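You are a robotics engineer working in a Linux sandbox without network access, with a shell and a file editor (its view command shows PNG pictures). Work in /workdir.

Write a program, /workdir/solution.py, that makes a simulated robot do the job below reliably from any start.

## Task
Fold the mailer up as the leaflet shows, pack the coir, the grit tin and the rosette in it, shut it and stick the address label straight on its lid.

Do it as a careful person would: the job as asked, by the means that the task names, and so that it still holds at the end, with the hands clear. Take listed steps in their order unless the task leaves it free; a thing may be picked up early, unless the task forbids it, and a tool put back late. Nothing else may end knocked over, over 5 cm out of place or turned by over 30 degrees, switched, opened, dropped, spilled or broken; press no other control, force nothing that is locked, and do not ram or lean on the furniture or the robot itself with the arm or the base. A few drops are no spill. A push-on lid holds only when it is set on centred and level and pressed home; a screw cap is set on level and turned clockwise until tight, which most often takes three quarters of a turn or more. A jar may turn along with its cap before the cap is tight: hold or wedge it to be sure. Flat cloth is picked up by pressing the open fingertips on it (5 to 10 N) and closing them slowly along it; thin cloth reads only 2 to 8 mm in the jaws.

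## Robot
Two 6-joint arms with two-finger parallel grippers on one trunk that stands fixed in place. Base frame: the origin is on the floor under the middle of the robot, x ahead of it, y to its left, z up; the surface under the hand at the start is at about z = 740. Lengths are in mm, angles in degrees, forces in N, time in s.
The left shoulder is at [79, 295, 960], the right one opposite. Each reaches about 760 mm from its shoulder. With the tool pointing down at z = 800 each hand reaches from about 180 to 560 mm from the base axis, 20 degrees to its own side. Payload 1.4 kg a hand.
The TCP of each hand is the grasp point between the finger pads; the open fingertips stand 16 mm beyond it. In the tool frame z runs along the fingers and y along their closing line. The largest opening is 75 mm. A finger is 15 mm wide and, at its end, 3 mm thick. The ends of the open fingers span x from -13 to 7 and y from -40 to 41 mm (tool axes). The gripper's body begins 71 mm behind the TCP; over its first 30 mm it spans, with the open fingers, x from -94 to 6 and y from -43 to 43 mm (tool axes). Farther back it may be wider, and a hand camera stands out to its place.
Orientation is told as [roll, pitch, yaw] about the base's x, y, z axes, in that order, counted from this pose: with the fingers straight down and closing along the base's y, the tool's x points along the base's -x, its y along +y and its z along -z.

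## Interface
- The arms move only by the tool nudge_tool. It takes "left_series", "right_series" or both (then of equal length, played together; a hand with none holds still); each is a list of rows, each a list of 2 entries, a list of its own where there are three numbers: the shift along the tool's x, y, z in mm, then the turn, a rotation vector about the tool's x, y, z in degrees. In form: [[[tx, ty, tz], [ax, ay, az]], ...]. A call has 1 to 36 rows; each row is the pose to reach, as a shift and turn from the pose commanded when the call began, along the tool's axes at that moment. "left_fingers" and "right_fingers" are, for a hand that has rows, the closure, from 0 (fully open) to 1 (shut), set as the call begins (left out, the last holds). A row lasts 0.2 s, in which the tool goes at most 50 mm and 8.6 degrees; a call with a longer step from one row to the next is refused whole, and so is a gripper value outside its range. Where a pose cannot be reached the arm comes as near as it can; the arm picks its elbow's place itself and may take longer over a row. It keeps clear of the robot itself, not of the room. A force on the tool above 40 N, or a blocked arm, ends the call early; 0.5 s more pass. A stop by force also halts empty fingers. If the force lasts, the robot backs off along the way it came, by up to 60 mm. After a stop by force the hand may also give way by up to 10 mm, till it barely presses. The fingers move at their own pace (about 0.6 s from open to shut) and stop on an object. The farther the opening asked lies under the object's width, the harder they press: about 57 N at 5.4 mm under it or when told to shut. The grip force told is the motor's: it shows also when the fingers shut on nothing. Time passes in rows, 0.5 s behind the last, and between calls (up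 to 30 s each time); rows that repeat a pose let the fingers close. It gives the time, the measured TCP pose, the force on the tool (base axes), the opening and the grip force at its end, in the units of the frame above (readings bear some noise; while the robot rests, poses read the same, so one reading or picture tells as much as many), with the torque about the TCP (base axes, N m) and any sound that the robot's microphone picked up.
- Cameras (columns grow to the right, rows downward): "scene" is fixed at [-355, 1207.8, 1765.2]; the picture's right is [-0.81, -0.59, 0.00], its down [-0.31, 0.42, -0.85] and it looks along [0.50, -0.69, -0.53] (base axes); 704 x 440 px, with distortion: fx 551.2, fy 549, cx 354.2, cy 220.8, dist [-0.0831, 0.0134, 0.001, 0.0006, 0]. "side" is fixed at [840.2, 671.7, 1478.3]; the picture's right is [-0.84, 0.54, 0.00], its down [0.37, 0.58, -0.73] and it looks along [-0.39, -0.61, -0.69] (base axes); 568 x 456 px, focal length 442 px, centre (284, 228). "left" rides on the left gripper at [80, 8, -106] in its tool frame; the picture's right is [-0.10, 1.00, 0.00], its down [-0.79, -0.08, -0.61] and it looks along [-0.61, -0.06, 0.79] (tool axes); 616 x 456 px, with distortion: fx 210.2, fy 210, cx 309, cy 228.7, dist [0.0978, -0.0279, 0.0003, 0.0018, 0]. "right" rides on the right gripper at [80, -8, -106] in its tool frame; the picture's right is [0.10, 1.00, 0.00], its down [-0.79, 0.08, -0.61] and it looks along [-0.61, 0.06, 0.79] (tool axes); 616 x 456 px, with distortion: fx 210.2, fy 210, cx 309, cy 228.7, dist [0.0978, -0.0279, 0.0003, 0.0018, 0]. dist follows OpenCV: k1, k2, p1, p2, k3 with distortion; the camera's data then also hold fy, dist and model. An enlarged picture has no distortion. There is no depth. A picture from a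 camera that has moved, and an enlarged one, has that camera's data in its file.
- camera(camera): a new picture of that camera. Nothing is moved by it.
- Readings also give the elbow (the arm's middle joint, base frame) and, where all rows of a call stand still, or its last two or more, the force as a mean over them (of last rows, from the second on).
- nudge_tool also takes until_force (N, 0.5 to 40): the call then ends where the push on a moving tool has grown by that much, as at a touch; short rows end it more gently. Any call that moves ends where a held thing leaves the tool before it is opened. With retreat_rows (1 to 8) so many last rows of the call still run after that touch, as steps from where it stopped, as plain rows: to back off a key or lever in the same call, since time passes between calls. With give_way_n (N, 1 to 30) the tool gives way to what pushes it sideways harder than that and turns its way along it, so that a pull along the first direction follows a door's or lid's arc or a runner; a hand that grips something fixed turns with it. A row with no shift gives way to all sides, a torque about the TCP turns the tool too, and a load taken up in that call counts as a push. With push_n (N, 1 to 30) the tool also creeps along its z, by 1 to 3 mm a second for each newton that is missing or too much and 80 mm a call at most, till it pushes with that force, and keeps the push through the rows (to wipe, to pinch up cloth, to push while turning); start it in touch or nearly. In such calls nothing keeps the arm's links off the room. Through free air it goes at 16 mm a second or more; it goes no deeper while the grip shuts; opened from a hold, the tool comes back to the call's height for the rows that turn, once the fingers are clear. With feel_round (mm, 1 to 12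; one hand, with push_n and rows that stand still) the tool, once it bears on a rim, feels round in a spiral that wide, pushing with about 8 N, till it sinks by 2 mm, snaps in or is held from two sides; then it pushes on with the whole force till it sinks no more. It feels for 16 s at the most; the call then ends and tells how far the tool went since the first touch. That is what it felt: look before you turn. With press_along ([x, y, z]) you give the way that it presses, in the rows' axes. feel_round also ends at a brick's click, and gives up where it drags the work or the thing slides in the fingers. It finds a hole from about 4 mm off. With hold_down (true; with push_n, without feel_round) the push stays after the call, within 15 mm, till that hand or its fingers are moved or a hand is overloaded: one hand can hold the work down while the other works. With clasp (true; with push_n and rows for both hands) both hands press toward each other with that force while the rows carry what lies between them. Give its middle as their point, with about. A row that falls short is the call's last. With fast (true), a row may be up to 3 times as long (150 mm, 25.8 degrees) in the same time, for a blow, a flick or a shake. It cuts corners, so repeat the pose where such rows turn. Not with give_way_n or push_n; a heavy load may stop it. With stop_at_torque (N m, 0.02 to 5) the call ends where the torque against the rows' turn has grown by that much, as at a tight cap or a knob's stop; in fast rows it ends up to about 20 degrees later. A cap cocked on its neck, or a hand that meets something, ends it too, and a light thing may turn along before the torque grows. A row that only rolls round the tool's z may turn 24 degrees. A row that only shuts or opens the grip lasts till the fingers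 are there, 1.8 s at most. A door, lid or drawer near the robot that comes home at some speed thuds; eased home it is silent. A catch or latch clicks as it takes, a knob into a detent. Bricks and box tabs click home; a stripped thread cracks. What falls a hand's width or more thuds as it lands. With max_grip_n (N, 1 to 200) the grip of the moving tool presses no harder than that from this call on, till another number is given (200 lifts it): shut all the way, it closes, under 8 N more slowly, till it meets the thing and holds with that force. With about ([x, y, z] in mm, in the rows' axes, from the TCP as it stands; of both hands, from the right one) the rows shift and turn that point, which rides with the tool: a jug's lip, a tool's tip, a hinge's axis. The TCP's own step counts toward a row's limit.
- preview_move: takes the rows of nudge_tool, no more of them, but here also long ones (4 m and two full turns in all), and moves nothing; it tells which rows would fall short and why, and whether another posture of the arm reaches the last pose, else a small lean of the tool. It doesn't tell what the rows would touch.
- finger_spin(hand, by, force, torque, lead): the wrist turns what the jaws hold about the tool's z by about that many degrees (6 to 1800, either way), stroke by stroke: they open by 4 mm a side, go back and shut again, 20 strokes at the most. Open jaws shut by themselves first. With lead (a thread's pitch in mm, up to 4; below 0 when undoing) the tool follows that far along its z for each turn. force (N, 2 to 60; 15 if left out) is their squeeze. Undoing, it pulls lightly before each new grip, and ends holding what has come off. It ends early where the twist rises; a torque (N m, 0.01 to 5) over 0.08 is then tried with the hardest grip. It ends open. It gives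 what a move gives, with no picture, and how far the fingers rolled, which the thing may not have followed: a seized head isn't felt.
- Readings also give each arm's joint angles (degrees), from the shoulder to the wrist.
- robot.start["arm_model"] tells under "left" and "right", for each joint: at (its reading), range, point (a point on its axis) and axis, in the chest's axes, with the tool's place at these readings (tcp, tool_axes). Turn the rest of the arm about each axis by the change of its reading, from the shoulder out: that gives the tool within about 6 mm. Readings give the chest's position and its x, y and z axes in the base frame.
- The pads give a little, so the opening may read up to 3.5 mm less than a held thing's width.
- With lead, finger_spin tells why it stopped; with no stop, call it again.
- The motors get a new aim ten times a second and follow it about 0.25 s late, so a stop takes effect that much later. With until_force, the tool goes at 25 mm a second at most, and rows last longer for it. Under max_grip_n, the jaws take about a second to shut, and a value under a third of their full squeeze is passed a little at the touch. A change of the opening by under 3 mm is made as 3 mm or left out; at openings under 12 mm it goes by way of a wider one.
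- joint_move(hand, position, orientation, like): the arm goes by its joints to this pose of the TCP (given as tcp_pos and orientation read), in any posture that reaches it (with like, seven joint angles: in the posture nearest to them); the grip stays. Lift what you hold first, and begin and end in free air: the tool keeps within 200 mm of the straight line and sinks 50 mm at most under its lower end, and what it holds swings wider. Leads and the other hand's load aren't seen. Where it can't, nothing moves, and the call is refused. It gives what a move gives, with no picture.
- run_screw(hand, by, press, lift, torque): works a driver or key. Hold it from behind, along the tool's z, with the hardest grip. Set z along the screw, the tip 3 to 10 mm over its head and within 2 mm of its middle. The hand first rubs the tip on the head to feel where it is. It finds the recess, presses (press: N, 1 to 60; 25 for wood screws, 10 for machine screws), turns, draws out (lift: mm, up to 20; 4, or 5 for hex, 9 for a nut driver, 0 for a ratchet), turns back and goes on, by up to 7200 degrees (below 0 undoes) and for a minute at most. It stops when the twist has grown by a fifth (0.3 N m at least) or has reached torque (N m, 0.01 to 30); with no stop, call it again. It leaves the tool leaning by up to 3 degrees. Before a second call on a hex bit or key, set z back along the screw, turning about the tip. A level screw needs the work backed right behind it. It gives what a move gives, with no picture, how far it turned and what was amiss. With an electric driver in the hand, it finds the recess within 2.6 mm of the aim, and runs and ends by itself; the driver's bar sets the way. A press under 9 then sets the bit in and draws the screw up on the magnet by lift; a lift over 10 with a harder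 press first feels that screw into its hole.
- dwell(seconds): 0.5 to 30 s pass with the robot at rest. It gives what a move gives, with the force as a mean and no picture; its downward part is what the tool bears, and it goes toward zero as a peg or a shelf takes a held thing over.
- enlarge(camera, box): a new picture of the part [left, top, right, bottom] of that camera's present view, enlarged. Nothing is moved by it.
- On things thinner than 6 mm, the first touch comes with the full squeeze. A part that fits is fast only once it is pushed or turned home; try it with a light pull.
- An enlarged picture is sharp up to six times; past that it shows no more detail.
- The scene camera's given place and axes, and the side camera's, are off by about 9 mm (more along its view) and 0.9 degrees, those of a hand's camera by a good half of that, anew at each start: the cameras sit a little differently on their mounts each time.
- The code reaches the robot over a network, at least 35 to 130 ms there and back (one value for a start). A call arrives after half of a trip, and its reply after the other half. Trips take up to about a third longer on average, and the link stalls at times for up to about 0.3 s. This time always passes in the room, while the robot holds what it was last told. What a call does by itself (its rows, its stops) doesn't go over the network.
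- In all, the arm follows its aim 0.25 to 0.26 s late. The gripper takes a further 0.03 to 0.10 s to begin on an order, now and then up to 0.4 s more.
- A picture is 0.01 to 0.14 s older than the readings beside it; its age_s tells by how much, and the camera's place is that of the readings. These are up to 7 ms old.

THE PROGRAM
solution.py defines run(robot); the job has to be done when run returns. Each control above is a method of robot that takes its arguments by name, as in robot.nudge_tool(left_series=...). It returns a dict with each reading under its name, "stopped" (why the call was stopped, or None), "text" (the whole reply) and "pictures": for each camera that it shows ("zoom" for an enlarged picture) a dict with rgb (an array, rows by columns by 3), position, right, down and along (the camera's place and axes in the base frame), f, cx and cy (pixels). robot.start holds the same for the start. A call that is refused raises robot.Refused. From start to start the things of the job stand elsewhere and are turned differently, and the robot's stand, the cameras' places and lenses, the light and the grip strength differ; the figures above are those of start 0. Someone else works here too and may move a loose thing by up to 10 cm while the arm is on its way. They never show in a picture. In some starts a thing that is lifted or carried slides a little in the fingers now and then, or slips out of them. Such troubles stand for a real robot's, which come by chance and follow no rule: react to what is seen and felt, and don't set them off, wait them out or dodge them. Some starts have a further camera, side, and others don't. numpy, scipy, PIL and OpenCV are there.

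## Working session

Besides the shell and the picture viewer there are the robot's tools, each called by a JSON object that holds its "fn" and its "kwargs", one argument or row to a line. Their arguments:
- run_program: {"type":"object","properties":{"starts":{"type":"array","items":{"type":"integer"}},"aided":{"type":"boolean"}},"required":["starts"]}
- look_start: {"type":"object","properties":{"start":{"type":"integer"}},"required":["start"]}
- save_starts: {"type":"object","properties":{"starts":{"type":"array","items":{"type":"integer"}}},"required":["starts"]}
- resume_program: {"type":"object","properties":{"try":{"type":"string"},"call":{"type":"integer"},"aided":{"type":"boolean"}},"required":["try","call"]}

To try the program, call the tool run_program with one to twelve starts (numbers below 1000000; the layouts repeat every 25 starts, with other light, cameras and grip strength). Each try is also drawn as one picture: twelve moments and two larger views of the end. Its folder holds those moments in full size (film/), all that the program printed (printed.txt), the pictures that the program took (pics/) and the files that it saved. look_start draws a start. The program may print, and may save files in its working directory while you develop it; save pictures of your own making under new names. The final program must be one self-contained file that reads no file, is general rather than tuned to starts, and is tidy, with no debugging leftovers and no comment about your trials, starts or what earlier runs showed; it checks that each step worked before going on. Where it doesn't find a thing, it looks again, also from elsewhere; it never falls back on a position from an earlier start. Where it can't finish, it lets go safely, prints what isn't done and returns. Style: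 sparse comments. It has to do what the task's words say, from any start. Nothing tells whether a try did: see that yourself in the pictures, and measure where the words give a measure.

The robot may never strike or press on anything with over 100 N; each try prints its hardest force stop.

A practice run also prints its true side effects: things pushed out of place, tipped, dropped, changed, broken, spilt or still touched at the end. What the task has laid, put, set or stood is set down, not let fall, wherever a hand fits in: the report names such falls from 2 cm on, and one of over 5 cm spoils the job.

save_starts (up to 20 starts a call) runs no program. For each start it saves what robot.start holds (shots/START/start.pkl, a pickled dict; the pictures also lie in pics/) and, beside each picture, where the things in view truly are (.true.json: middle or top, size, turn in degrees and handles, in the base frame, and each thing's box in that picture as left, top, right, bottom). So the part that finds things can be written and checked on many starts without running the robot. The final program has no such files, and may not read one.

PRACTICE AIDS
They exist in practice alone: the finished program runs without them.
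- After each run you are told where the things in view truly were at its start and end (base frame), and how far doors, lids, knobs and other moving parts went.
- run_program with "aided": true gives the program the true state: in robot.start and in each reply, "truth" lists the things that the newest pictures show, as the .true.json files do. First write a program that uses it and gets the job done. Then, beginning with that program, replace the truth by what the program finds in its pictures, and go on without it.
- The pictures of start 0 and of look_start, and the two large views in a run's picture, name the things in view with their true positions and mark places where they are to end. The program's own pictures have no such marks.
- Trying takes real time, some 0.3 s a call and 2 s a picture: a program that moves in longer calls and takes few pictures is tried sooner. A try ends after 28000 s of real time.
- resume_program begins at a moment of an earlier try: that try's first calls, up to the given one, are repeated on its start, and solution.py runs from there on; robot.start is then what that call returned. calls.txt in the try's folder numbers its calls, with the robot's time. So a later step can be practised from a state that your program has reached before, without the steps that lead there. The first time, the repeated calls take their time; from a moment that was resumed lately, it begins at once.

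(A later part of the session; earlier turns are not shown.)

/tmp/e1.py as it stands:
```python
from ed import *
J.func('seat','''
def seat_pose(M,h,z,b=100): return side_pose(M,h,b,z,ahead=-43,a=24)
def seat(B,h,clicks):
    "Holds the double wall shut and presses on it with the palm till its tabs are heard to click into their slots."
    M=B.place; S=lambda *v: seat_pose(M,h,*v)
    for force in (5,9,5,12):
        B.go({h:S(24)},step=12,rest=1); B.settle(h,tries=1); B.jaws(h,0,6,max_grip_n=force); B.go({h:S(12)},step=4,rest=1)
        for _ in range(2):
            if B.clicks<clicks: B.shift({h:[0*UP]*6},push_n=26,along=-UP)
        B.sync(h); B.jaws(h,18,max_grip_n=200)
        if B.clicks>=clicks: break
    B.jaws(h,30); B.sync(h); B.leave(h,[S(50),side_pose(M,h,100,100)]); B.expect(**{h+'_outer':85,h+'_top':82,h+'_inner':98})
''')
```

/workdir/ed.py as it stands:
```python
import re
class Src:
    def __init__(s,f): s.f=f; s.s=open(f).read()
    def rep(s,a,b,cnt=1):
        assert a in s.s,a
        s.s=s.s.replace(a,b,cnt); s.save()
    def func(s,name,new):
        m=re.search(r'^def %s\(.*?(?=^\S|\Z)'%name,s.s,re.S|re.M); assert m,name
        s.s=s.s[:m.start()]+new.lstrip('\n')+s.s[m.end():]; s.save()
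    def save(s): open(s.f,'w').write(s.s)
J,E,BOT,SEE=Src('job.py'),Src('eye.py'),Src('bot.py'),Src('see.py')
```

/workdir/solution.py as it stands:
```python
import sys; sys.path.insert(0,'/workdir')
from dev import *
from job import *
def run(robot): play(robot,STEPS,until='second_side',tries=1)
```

```bash
cd /workdir; ls runs/174_start1; ls runs/174_start1/pics | wc -l; tail -3 runs/174_start1/calls.txt; ls -la --time-style=full-iso runs/174_start*/log.txt runs/175*/log.txt; W=170 ./sg 174_start5 shut_box | head -40
```

```text
a6.png
a7.png
calls.txt
film
film.png
log.txt
looks
pics
printed.txt
solution.py
162
531 950.8 s camera
532 951.0 s camera
533 951.3 s camera
-rw-r--r-- 1 agent agent 12659 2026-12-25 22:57:01.791300118 +0000 runs/174_start0/log.txt
-rw-r--r-- 1 agent agent 30909 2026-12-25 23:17:27.323545853 +0000 runs/174_start1/log.txt
-rw-r--r-- 1 agent agent 24449 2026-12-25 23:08:52.079334074 +0000 runs/174_start11/log.txt
-rw-r--r-- 1 agent agent 35028 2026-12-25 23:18:14.864190894 +0000 runs/174_start3/log.txt
-rw-r--r-- 1 agent agent 28808 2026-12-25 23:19:03.875363321 +0000 runs/174_start4/log.txt
-rw-r--r-- 1 agent agent 28382 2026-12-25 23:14:11.307349335 +0000 runs/174_start5/log.txt
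-rw-r--r-- 1 agent agent   158 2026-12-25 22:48:04.027274409 +0000 runs/174_start6/log.txt
-rw-r--r-- 1 agent agent 20839 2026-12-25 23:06:51.192198585 +0000 runs/174_start8/log.txt
-rw-r--r-- 1 agent agent  1762 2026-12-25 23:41:22.274093143 +0000 runs/175_start11/log.txt
== shut_box /409 t=706
410 approach:65 trav L -52 216 170 F -5 0 -2 w29.5
411 shut:394 LOOK L q0.56 err 0 -2 r-0.9 t0 lid=-2/-3? tuck=47/47? Linn=94/102
412 shut:397 trav L 64 9 289 F 0 1 1 w74.9
413 shut:397 go L 79 8 257 F -4 4 0 w74.9
414 shut:397 sett L 85 5 257 F -7 7 -5 w74.9
415 shut:397 sett L 84 6 255 F 6 -7 3 w74.9
416 shut:398 go L 8 11 191 F -3 2 3 w74.9 lid=24 tuck=73
417 shut:399 insi L 6 11 178 F -7 6 0 w61.9 tuck=88
418 shut:399 insi L 3 11 167 F -9 6 2 w54 tuck=99
419 shut:399 insi L -7 11 156 F -9 6 2 w48.2 lid=31 x=426 y=8
420 shut:400 insi L -27 11 135 F 4 -3 4 w48 lid=45 tuck=93 Lwin=88 Rwin=88
421 shut:400 insi L -45 11 118 F 3 -5 1 w47.5 lid=58 tuck=82 x=433
422 shut:400 insi L -54 13 106 F 2 -4 0 w47.8 lid=65 tuck=75 x=437
423 shut:400 insi L -61 12 96 F 0 -2 1 w47.5 lid=71 tuck=72 x=440
424 shut:400 insi L -65 13 88 F -1 0 4 w47.5 lid=74
425 shut:402 trav R 0 44 155 F -7 4 -3 w0 x=443
426 shut:402 go R -26 45 88 F 3 2 3 w0 lid=81 tuck=54
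427 shut:402 insi L -97 14 122 F 3 -5 -2 w47.5
428 shut:403 go R -27 44 75 F -2 4 24 w0 lid=87 tuck=37
429 shut:403 hold R -27 44 77 F -3 4 11 w0
430 shut:403 hold R -27 45 76 F 2 1 17 w0
431 shut:404 go L -116 76 144 F 1 -3 -1 w47.5
432 shut:404 trav L -87 219 169 F -5 0 -1 w47.5
433 shut:404 unho R -26 43 139 F 1 0 -4 w0 lid=56 tuck=42 yaw=-2
434 approach:65 trav R -84 217 172 F 4 0 0 w0
435 shut:405 LOOK R q0.35 err 1 1 r0.1 t0 lid=56/56? tuck=79/42? Linn=94/102
436 approach:65 trav R -54 216 172 F -6 -1 -2 w0
437 shut:405 LOOK R q0.35 err 0 0 r0.4 t0 lid=53/56? tuck=51/42?
FAILED shut_box the lid does not stay shut
  ALL front 91 | back 91 | lid 56 | tuck 42 | left front ear 90 | left back ear 90 | left wing 88 | left outer 90 | left top 77 | left inner 102 | right front ear 90 | ri
440 release:474 jaws L -90 217 169 F 1 0 1 w74.6
441 release:476 go L -92 221 202 F 1 -1 -4 w74.6
442 release:476 go R -53 221 205 F 0 -1 -2 w0
443 approach:65 trav L -61 214 173 F -6 0 -1 w0
444 take_stock:481 LOOK L q0.46 err -2 -1 r-0.2 t0 back=92/91? lid=55/56? tuck=47/42? Lwin=92/88 Linn=94/102 Rwin=91/88
445 approach:65 trav R -63 216 172 F 4 0 2 w0
446 take_stock:481 LOOK R q0.39 err 1 2 r0.6 t0 back=92/91? lid=56/56? tuck=44/42? Lwin=96/88 Linn=94/102 Rwin=92/88
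== fold_flaps /446 t=765
447 fold_flaps:371 trav L -58 216 173 F -6 -1 -1 w0
```

```bash
cd /workdir; ls -la --time-style=full-iso solution.py /tmp/e1.py runs/175*/ | cut -c30-; ls -la --time-style=full-iso runs/174_start1/looks | awk '{print $7,$9}' | awk 'NR%6==0'; nproc; uptime; ps aux --sort=-%cpu | head -5 | cut -c1-150
```

```text
 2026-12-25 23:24:42.767379523 +0000 /tmp/e1.py
 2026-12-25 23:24:42.795379524 +0000 solution.py



 4096 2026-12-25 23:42:10.907429630 +0000 .
 4096 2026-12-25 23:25:28.955381731 +0000 ..
 5346 1970-01-01 00:00:00.000000000 +0000 calls.txt
 4096 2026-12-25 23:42:10.887429629 +0000 film
44343 1970-01-01 00:00:00.000000000 +0000 film.png
 1762 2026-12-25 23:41:22.274093143 +0000 log.txt
 4096 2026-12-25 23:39:27.591421823 +0000 looks
 4096 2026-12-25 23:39:26.991533979 +0000 pics
    0 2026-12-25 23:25:29.259401853 +0000 printed.txt
  140 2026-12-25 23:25:28.959933716 +0000 solution.py
22:48:20.238342587 027r.pkl
22:49:42.686315634 064.pkl
22:53:27.563438337 125.pkl
22:55:28.946905752 147.pkl
23:00:21.394403262 215.pkl
23:03:48.449705248 271g.pkl
23:05:13.158990754 306.pkl
23:06:57.879033819 333r.pkl
23:09:13.716761853 372.pkl
23:13:54.495999836 435.pkl
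2
 23:43:24 up 14:57,  0 users,  load average: 0.00, 0.00, 0.06
USER       PID %CPU %MEM    VSZ   RSS TTY      STAT START   TIME COMMAND
root         1  0.2  0.3  67180 15052 ?        S<Ll 08:45   2:23 /process_api --firecracker-init --addr 0.0.0.0:2024 --max-ws-buffer-size 32768 --bloc
root     20062  0.1  0.0      0     0 ?        I    23:39   0:00 [kdamond.0]
root     19432  0.0  0.0      0     0 ?        I    23:07   0:00 [kworker/0:2-mm_percpu_wq]
```

```bash
cd /workdir; W=200 ./sg 174_start0 first_ears | grep -v "fold_ear:20[0-9] [tg]" | head -52; W=200 ./sg 174_start1 shut_box turn_box | sed -n 5,26p
```

```text
== first_ears /137 t=230
138 tow:182 go R -76 52 42 F 4 -2 5 w5.8 back=85 lid=-24 x=351 y=11 yaw=4
139 first_ears:271 hold R -76 51 40 F 1 1 9 w5.6
140 first_ears:271 hold R -75 53 37 F 3 -4 7 w5.5
141 first_ears:271 hold R -76 56 33 F 3 -6 8 w5.6
142 first_ears:271 hold R -69 59 19 F 3 -4 9 w2.2 front=85 x=331 y=-12 yaw=1
143 approach:65 trav L -28 227 166 F -5 0 -2 w0
144 set_front:212 LOOK L q0.45 err 0 0 r-0.0 t0 front=86/85 back=84/84 lid=-25/-24? Lfe=1/1 Lbe=-41/-41?
145 approach:65 trav L -55 216 165 F 5 1 1 w0
146 set_front:212 LOOK L q0.45 err -3 -1 r0.0 t0 front=87/85 back=83/84 lid=-25/-24? Lfe=2/1 Lbe=-40/-41?
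147 fold_ear:198 trav L 41 210 106 F -4 -1 1 w0
148 fold_ear:198 trav L 42 205 109 F 1 1 -4 w0
149 fold_ear:198 go L 126 117 23 F 8 0 -4 w0
150 fold_ear:199 go L 63 58 37 F -9 3 5 w0 back=75 Lbe=172 x=334
152 fold_ear:201 LOOK L q0.38 err -3 1 r-0.1 t0 Lbe=93/92
153 fold_ear:198 trav L -86 156 108 F -2 0 -3 w0 back=81
154 fold_ear:198 go L -89 157 34 F 0 0 3 w0
155 fold_ear:199 go L -52 63 29 F 9 3 1 w0 Lfe=172 x=329 y=-12
157 fold_ear:201 LOOK L q0.44 err 0 -1 r-0.3 t0 Lfe=91/92 Lbe=91/92
158 fold_ears:207 trav L -38 133 148 F 1 -2 -2 w0
159 approach:65 trav L -49 211 169 F 3 -2 0 w0
160 set_front:212 LOOK L q0.44 err -1 0 r-0.3 t0 front=86/85 back=82/81 lid=-25/-24? Lfe=93/92 Lbe=92/92
161 stand_back:221 trav L 141 197 127 F -5 -2 1 w0
162 stand_back:221 go L 114 196 127 F -6 -2 0 w0 back=92 Lwin=3
163 approach:65 trav L -48 210 170 F 5 0 2 w0
164 stand_back:221 LOOK L q0.45 err -3 -1 r-0.6 t0 back=92/92 lid=-11/-24?
165 approach:65 trav L -16 125 108 F -1 0 4 w45.7
166 hold_ears:230 LOOK L q0.41 err 0 -2 r0.0 t0 Lfe=91/92 Lbe=92/92
167 hold_ears:231 go L -4 104 64 F -1 0 3 w45.7 !! left h..(row 4: the arm would meet the robot's body; short by 10.0 mm and 0.0 degrees)
168 hold_ears:231 go L -3 103 65 F -2 0 3 w45.7 !! left h..(row 1: the arm would meet the robot's body; short by 18.0 mm and 1.0 degrees)
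169 hold_ears:232 go L -3 103 64 F 0 -2 3 w19.7 !! left h..(row 1: the arm would meet the robot's body; short by 17.0 mm and 1.0 degrees)
170 hold_ears:232 jaws L -3 103 64 F -2 3 1 w0
FAILED first_ears the ears were missed
  ALL front 85 | back 92 | lid -24 | left front ear 92 | left back ear 92 | left wing 3 | right back ear -36 | M [328.6 -12.3] 3
173 release:476 go L -15 99 150 F 1 0 -4 w0 lid=-9
174 release:474 jaws R -85 60 14 F 0 1 5 w30.4 front=60 x=332 y=-17 yaw=4
175 release:476 go R -81 59 146 F 0 -1 -4 w30.1 front=49 x=325 y=-28
176 approach:65 trav R -55 206 171 F -4 -1 0 w0
177 take_stock:481 LOOK R q0.47 err 0 0 r-0.2 t0 front=48/49? back=90/91? lid=-13/-11 tuck=2/0 Lfe=92/92 Lwin=0/3 Rfe=-1/-1 Rwin=2/0
178 approach:65 trav L -42 219 173 F 5 -1 0 w0
179 take_stock:481 LOOK L q0.48 err -1 0 r-0.4 t0 front=48/49? back=90/91? lid=-14/-11? tuck=3/0? Lfe=93/92 Lwin=7/3 Rfe=-0/-1 Rwin=-1/0
== raise_front /179 t=320
180 take_front:155 trav R -94 55 106 F 0 1 3 w74.9 back=89
181 take_front:155 trav R -87 53 106 F -4 3 0 w74.9
182 take_front:155 sett R -87 52 106 F -3 3 -1 w74.9
183 take_front:155 go R -87 53 92 F -2 -1 3 w74.9 !! right ..(row 2: the arm would meet the robot's body; short by 5.0 mm and 0.0 degrees)
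184 take_front:155 go R -86 52 93 F -1 -1 2 w74.9 !! right ..(row 1: the arm would meet the robot's body; short by 12.0 mm and 0.0 degrees)
185 take_front:156 insi R -87 52 92 F 1 0 3 w44.9 !! right ..(row 1: the arm would meet the robot's body; short by 20.0 mm and 0.0 degrees)
186 take_front:156 insi R -79 54 55 F -1 1 5 w23.9 !! right ..(row 3: the arm would meet the robot's body; short by 20.0 mm and 0.0 degrees)
187 take_front:156 insi R -81 53 43 F 1 0 3 w0 !! right ..(row 1: the arm would meet the robot's body; short by 12.0 mm and 0.0 degrees)
188 take_front:157 jaws R -61 51 55 F 6 4 6 w74 front=42
189 take_front:157 leav R -99 73 107 F 2 2 -1 w74.6
412 shut:397 go L 85 13 257 F 0 0 3 w75
413 shut:397 sett L 93 9 258 F -9 8 -6 w75
414 shut:397 sett L 89 14 251 F -1 0 -4 w75
415 shut:398 go L 10 16 189 F 0 0 5 w75 lid=26 tuck=74
416 shut:399 insi L 7 16 177 F -8 6 2 w61.9 tuck=89
417 shut:399 insi L 5 17 166 F -8 6 2 w54 tuck=102 x=420
418 shut:399 insi L 1 17 153 F -9 6 2 w48.2 lid=31 tuck=111 Lwin=87 x=424
419 shut:400 insi L -15 17 134 F 4 -4 7 w48.2 lid=40 Rwin=88
420 shut:400 insi L -28 16 116 F 0 0 0 w47.9 lid=54 tuck=109 x=427 !! row 4 (left hand): the held thing left the tool
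421 shut:400 insi L -30 16 117 F 1 -2 0 w47.9
422 shut:400 insi L -36 16 107 F 4 -5 0 w47.9 lid=60 tuck=105
423 shut:400 insi L -42 16 97 F 1 -1 2 w47.9 lid=66 tuck=103 Lwin=89 x=431 y=4
424 shut:400 insi L -45 16 90 F -1 0 5 w47.9 front=87 lid=69
425 shut:402 trav R 20 40 154 F -9 4 -1 w0
426 shut:402 go R -6 44 89 F 3 1 4 w0 lid=79 tuck=97
427 shut:402 insi L -77 16 123 F 4 -5 -2 w47.6
428 shut:403 go R -6 42 72 F 1 3 19 w0 lid=91 tuck=88
429 shut:403 hold R -6 42 73 F -2 4 11 w0
430 shut:403 hold R -6 42 73 F 2 -1 15 w0
431 shut:404 go L -97 77 146 F 1 -5 -1 w47.6
432 shut:404 trav L -71 221 169 F -6 0 -2 w47.6
433 shut:404 unho R -6 41 138 F -1 0 -3 w0
```

```bash
cd /workdir; cat dry.py; grep -B3 -A3 "FAILED" runs/174_start3/log.txt | cut -c1-220; grep -B12 "FAILED" runs/174_start4/log.txt | cut -c1-200; cat runs/174_start6/printed.txt | tail -8
```

```text
"dry run of stages: IK margins by line for given places"
import sys, job, eye, bot, dev, t1, collections, model
from job import *
class Fake(Bot):
    clicks=property(lambda s:len(s.rows),lambda s,v:None)
    def __init__(s,box,first,th=None):
        s.err={h:np.zeros(18) for h in SG}; s.cmd={h:parked(h) for h in SG}; s.pressed={}; s.stop=None; s.box=box; s.first=first; s.rows=[]; s.both=[]; s.w={L:0,R:0}
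        s.last={L+'_moment':[-9,0,0],R+'_moment':[9,0,0]}; th=th or t1.things(13)
        s.seen={k:Frame(*th[n]['centre'][:2],th[n]['yaw']+90*(k=='label')) for k,n in zip(FOOT,('coir','grit tin','rosette','address label'))}
    def pose(s,h): return s.cmd[h]
    def force(s,h): return vec(0,0,30)
    def width(s,h): return 70 if sys._getframe(1).f_code.co_name=='pry' else 50
    def feel(s,h,force=8): s.cmd[h]=lifted(s.cmd[h],-8)
    def reaches(s,h,pose): return True
    def judge_thing(s,*a): pass
    def pic(s,*a): pass
    keep_label=pic
    def send(s,rows,jaws=None,**k):
        f=sys._getframe(1)
        while not f.f_code.co_filename.endswith('job.py'): f=f.f_back
        s.w.update(jaws or {})
        for i in range(len(next(iter(rows.values())))): s.both.append(('%s:%d'%(f.f_code.co_name,f.f_lineno),*[rows[h][i] if h in rows else s.cmd[h] for h in SG],dict(s.w)))
        for h,w in rows.items(): s.cmd[h]=w[-1]; s.rows+=[('%s:%d%s'%(f.f_code.co_name,f.f_lineno,h[0].upper()),h,p,s.w[h],s.box.copy()) for p in w]
        return True
def nolook(B,h,*a,**k):
    if B.box.A['back']>95 and B.box.A['front']>80: B.box.A['back']=90
    return B.place
job.look=eye.look=nolook
job.holding=lambda *a:True; STAGES=[f for fs in STEPS.values() for f in fs]
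job.front_edge=lambda *a:50
job.need=lambda *a:None
job.scout=lambda *a:None; job.held_label=lambda *a:np.zeros(3); job.spy=lambda *a,**k:None; Fake.shot=lambda s,h:type("S",(),{"view":lambda s,e:None})()
def close_in(B,h,name,pose,jaws): B.travel({h:pose(B.seen[name])},{h:jaws}); return B.seen[name]
job.close_in=close_in
def unpacked(B,real=job.unpacked):
    B.shot=lambda h:type('S',(),{'view':lambda s,e:None})(); job.spy=lambda *a,**k:B.place; return real(B)
job.unpacked=unpacked
def costed(M): M.cost=0; return M
def dry(first,place,stages=None,things=None):
    if things is None: job.spot=lambda B,x,*a,**k:costed(Frame(x,*place))
    B=Fake(Mailer((380,place[0],740),rv(UP*place[1])),first); B.things=things
    for f in stages or STAGES[1:]: f(B)
    return B
def worst(B,lim=4):
    W={}
    for tag,h,p,w,box in B.rows:
        q,m=ik(h,*p); j=np.minimum(q-LIMITS[:,0],LIMITS[:,1]-q)
        if off_trunk(*p)<0 and off_trunk(*p)<W.get(tag+'T',(0,))[0]: W[tag+'T']=off_trunk(*p),''
        if m<W.get(tag,(lim,))[0]: W[tag]=m,'J%d'%(j.argmin()+1) if j.min()<=m+1e-6 else 'far'
    return ' '.join('%s %.0f%s'%(t,*v) for t,v in W.items())
def arms(B,lim=25):
    W={}
    for tag,pl,pr,w in B.both[::2]: W[tag]=min(W.get(tag,999),model.arms(pl,pr))
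    return ' '.join('%s[%d]'%kv for kv in W.items() if kv[1]<lim)
def hands(B,lim=25):
    W={}
    for tag,pl,pr,w in B.both[::2]:
        if norm(pl[0]-pr[0])<330: W[tag]=min(W.get(tag,(999,)),model.hands(pl,w[L],pr,w[R]))
    return ' '.join('%s[%d %s]'%(k,*v) for k,v in W.items() if v[0]<lim)
def room_gaps(B,th,lim=12):
    "the hands' gaps to the feeder, the goods and the table"
    t=th['address label']; F=Frame(*t['centre'][:2],t['yaw']+90).moved(37.7); t=th['grit tin']; G=Frame(*t['centre'][:2],t['yaw']); W={}; packed=False
    for tag,h,p,w,box in B.rows[::2]:
        P,names=model.skin(10*round(w/10)); X=P@p[1].T+p[0]; f=tag.split(':')[0]; packed|=f=='put'
        for k,M,size in (('feeder',F,(60,59,77)),('board',G,(50,130,9)),('goods',G,(30,112,42))):
            if k!='feeder' and f=='fetch' or k=='goods' and packed: continue
            d=abs((X-M.o)@M.R)-size; d=norm(np.maximum(d,0),1)+np.minimum(d.max(1),0); i=d.argmin()
            if k=='feeder' and f=='peel' and names[i][:3] in ('tip','fin'): continue
            W[tag]=min(W.get(tag,(999,)),(round(d[i]),k+'/'+names[i]))
        far=np.array([n[:3] not in ('tip','fin') for n in names]); W[tag]=min(W[tag] if tag in W else (999,),(round(X[far,2].min()-740),'table'))
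    return ' '.join('%s[%d %s]'%(k,*v) for k,v in W.items() if v[0]<lim)
if __name__=='__main__':
    B=dry(L,(40,0)); print(worst(B)); print(arms(B,40)); print(hands(B,35))
189 first_ears:272 unho R -66 52 32 F -7 9 -2 w2.2 tilt=2
190 let_go:235 jaws R -72 47 33 F -1 2 0 w30.3 x=368
191 let_go:235 leav R -70 45 104 F 1 0 -3 w30.3 !! right ..(row 4: the arm would meet the other arm; short by 15.0 mm and 0.0 degrees)
FAILED first_ears the right hand did not get clear
  ALL front 87 | back 92 | lid -10 | left front ear 91 | left back ear 91 | left wing 3 | right back ear -36 | M [367.7   5. ] 6
194 release:474 jaws L 2 98 15 F 1 0 2 w30.3 front=58 Lfe=88 tilt=0
195 release:476 go L -14 97 146 F 1 1 -3 w30.1 front=50
440 shut:402 go R 82 43 91 F 4 -1 1 w0 lid=22 tuck=150 Rbe=93 Rwin=52 Rinn=81
441 shut:402 insi L 27 12 124 F 3 -4 -3 w49.1 tuck=137 Rwin=47 x=325 y=3 yaw=-0 tilt=7
442 shut:403 go R 103 41 68 F 1 0 3 w0
443 shut:403 hold R 102 43 52 F 0 1 3 w0
444 shut:403 hold R 102 43 42 F 0 1 3 w0
445 shut:403 hold R 102 43 32 F 0 1 3 w0
446 shut:403 hold R 101 43 21 F 0 1 3 w0
447 shut:403 hold R 102 43 11 F 0 1 3 w0
448 shut:403 hold R 101 44 4 F 0 0 5 w0
449 shut:403 hold R 102 46 2 F 0 -3 21 w0
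450 shut:404 go L 15 16 143 F 1 -5 -3 w49.1 lid=10 Rwin=66 x=314 y=57 tilt=17
451 shut:404 trav L 128 14 167 F -1 1 0 w48.4 lid=25 tuck=172 x=290 y=82 yaw=58 tilt=66 !! stopped in row 15 (left hand): the held thing left the tool; the commanded pose is now the measured one
FAILED shut_box a hand did not get through: stopped in row 15 (left hand): the held thing left the tool; the commanded pose is now the measured one
--
455 release:476 go L 118 41 199 F -2 -2 -5 w74.9 lid=7 tuck=160 Rwin=65 x=283 y=95 yaw=40 tilt=42
456 release:476 go R 42 216 143 F 2 1 -9 w0 lid=16 tuck=172 x=260 y=65 yaw=45 tilt=74
457 approach:65 trav R -277 123 169 F 2 4 -1 w0 lid=2 tuck=101 Rwin=68 x=384 y=92 yaw=63 tilt=0
458 take_stock:481 LOOK R q0.16 err -51 -62 r-69.0 t0 back=85/89 lid=11/2 tuck=69/101 Lwin=91/84 Rwin=58/68
459 look:60 go R -276 122 169 F 1 1 -1 w0
460 look:60 trav R -276 122 169 F 0 1 -1 w0
461 take_stock:481 LOOK R q0.17 err -53 -69 r-69.2 t0 back=92/89 lid=5/2 tuck=66/101 Lwin=91/84 Rwin=58/68
462 look:60 go R -276 122 170 F 0 1 -1 w0
463 look:60 trav R -287 101 195 F 0 3 -1 w0
464 take_stock:481 LOOK R q0.18 err -60 -79 r-62.5 t0 back=90/89 lid=6/2 tuck=60/101 Lwin=101/84 Rwin=70/68
465 look:60 go R -287 101 195 F 0 2 0 w0
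466 look:60 trav R -301 79 220 F 1 4 0 w0
FAILED stock the mailer is not to be seen as it should be
                       quantiles=q,
    ...<2 lines>...
                       out=out,
                       weights=wgt)
    slices_having_nans = np.isnan(arr[-1, ...])
                                  ~~~^^^^^^^^^
IndexError: index -1 is out of bounds for axis 0 with size 0
```

```bash
cd /workdir; awk '/== first_side/{n++} n==2' runs/174_start11/log.txt | head -24 | cut -c1-150; awk '/== first_side/{n++} n==2' runs/174_start8/log.txt | head -18 | cut -c1-150
```

```text
== first_side /325 t=562
326 approach:65 trav R -13 239 160 F 3 -2 0 w0
327 raise_side:238 LOOK R q0.42 err 0 -3 r-0.4 t1 Lwin=11/3 Rtop=68/40 Rinn=88/66
328 raise_side:243 go L 1 100 14 F -2 0 3 w2.1 R -14 266 171 F 6 -2 0 w0 Lout=10 Ltop=2 y=120 tilt=13
329 raise_side:244 go R -18 275 76 F 0 0 4 w0
330 raise_side:244 go R -18 172 52 F -1 1 5 w0
331 raise_side:246 go L 1 99 13 F -1 -1 3 w2.1 R -15 154 86 F 0 1 -4 w0
332 raise_side:246 go L 2 99 14 F 0 1 -2 w2.1 R -15 144 78 F -4 3 3 w0 Lout=6 y=116 tilt=9
333 raise_side:246 go L 1 99 15 F -5 2 1 w2.1 R -19 137 50 F -2 3 2 w0 Lout=1 Rout=57 x=390 tilt=1
334 raise_side:246 go L 1 99 15 F -3 2 1 w2.1 R -16 116 55 F -1 2 -4 w0 Rfe=89 Rout=82 y=118
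335 raise_side:247 go R -19 113 101 F 1 1 -5 w0 Rfe=86 Rout=52
336 roll:251 go R -20 138 81 F 0 -1 3 w75
337 roll:252 go R -19 96 44 F -2 2 7 w75 Lfe=92 Lbe=92 Rfe=97 Rbe=96 Rout=59 Rtop=38 Rinn=80 y=125 yaw=0
338 roll:254 insi R -17 93 46 F -3 9 5 w64.5 Rfe=101 Rbe=99 Rout=63 Rtop=5 Rinn=111 x=394 y=132 yaw=2
339 roll:254 insi R -17 91 40 F -11 19 24 w63.6 Lfe=95 Lbe=96 Rfe=127 Rbe=106 Rout=69 Rtop=-7 Rinn=122 x=398 y=140 yaw=4
340 roll:254 insi R -15 88 35 F -1 -1 8 w66.6 front=92 Rfe=140 Rbe=90 Rout=75 Rtop=2 Rinn=112 x=402 !! stopped in row 5 (right hand): the force on the
341 roll:254 insi R -17 89 34 F 5 2 15 w66.4 y=137
342 roll:254 insi R -15 91 35 F 5 -4 3 w66.4 Lfe=92 Lbe=92 x=399 y=131 yaw=2
343 seat:259 go R -13 89 40 F 0 -3 -5 w66.4 x=394 y=123
344 seat:259 sett R -13 92 39 F 5 -9 -2 w66.4 Lfe=88 Lbe=89 Rfe=135 Rout=72 y=118
345 seat:259 jaws R -14 92 39 F 4 -7 -3 w66.8 Rtop=8 Rinn=108
346 seat:259 go R -12 92 15 F -2 0 10 w65 Rfe=126 Rout=70 Rtop=12 Rinn=104 yaw=-1
347 seat:260 jaws R -12 92 15 F 1 -4 13 w64.3 Rfe=123 Rtop=8 Rinn=108
348 seat:259 go R -13 91 30 F 2 -3 -5 w64.3 Lout=3 x=390 y=113 tilt=4
== first_side /286 t=506
287 approach:65 trav R -17 238 163 F 5 -1 1 w0
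288 raise_side:238 LOOK R q0.41 err 2 -1 r-0.1 t0 Rinn=102/23
289 raise_side:243 go L 2 100 11 F 1 -1 1 w2.3 R -11 266 175 F -2 -1 -2 w0 Lout=11 y=58 tilt=12
290 raise_side:244 go R -16 273 78 F 0 0 4 w0 x=384
291 raise_side:244 go R -21 172 54 F -2 4 5 w0 Lfe=90 Lbe=89 Rtop=9 Rinn=33 x=387 y=60
292 raise_side:246 go L 0 97 12 F 1 1 0 w2.3 R -19 159 87 F 1 3 -6 w0 Rout=24 Rinn=29
293 raise_side:246 go L 1 97 12 F 0 3 -2 w2.3 R -20 152 77 F 1 2 -6 w0 Lbe=92 Lout=6 Rout=39 tilt=7
294 raise_side:246 go L 1 97 13 F -3 5 2 w2.3 R -21 144 52 F -3 4 2 w0 Lfe=92 Lout=1 Rout=55 tilt=1
295 raise_side:246 go L 1 97 13 F -3 4 2 w2.3 R -21 117 59 F 0 3 -4 w0 Rfe=89 Rout=82
296 raise_side:247 go R -18 113 107 F 1 0 -4 w0 Rout=76 Rinn=31 y=56
297 roll:251 go R -20 135 88 F 0 -1 5 w74.9 Rout=69 Rtop=13 Rinn=48
298 roll:252 go R -21 94 38 F -1 3 5 w74.9 Rout=86 Rtop=20 Rinn=96
299 roll:254 insi R -19 87 39 F 0 0 -3 w59.7 Rout=90 Rtop=17 Rinn=104 x=389 yaw=-1
300 roll:254 insi R -18 86 26 F -3 3 4 w51.9 Rout=88 Rinn=122
301 roll:254 insi R -15 83 15 F -1 3 3 w46 Rinn=128
302 roll:254 insi R -13 91 14 F 3 -6 -3 w30.8 Rout=90 Rtop=22 Rinn=136 x=384 y=51 yaw=-3 !! stopped in row 3 (right hand): the held thing left the too
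303 roll:254 insi R -13 90 17 F 1 -2 -6 w30.4
```

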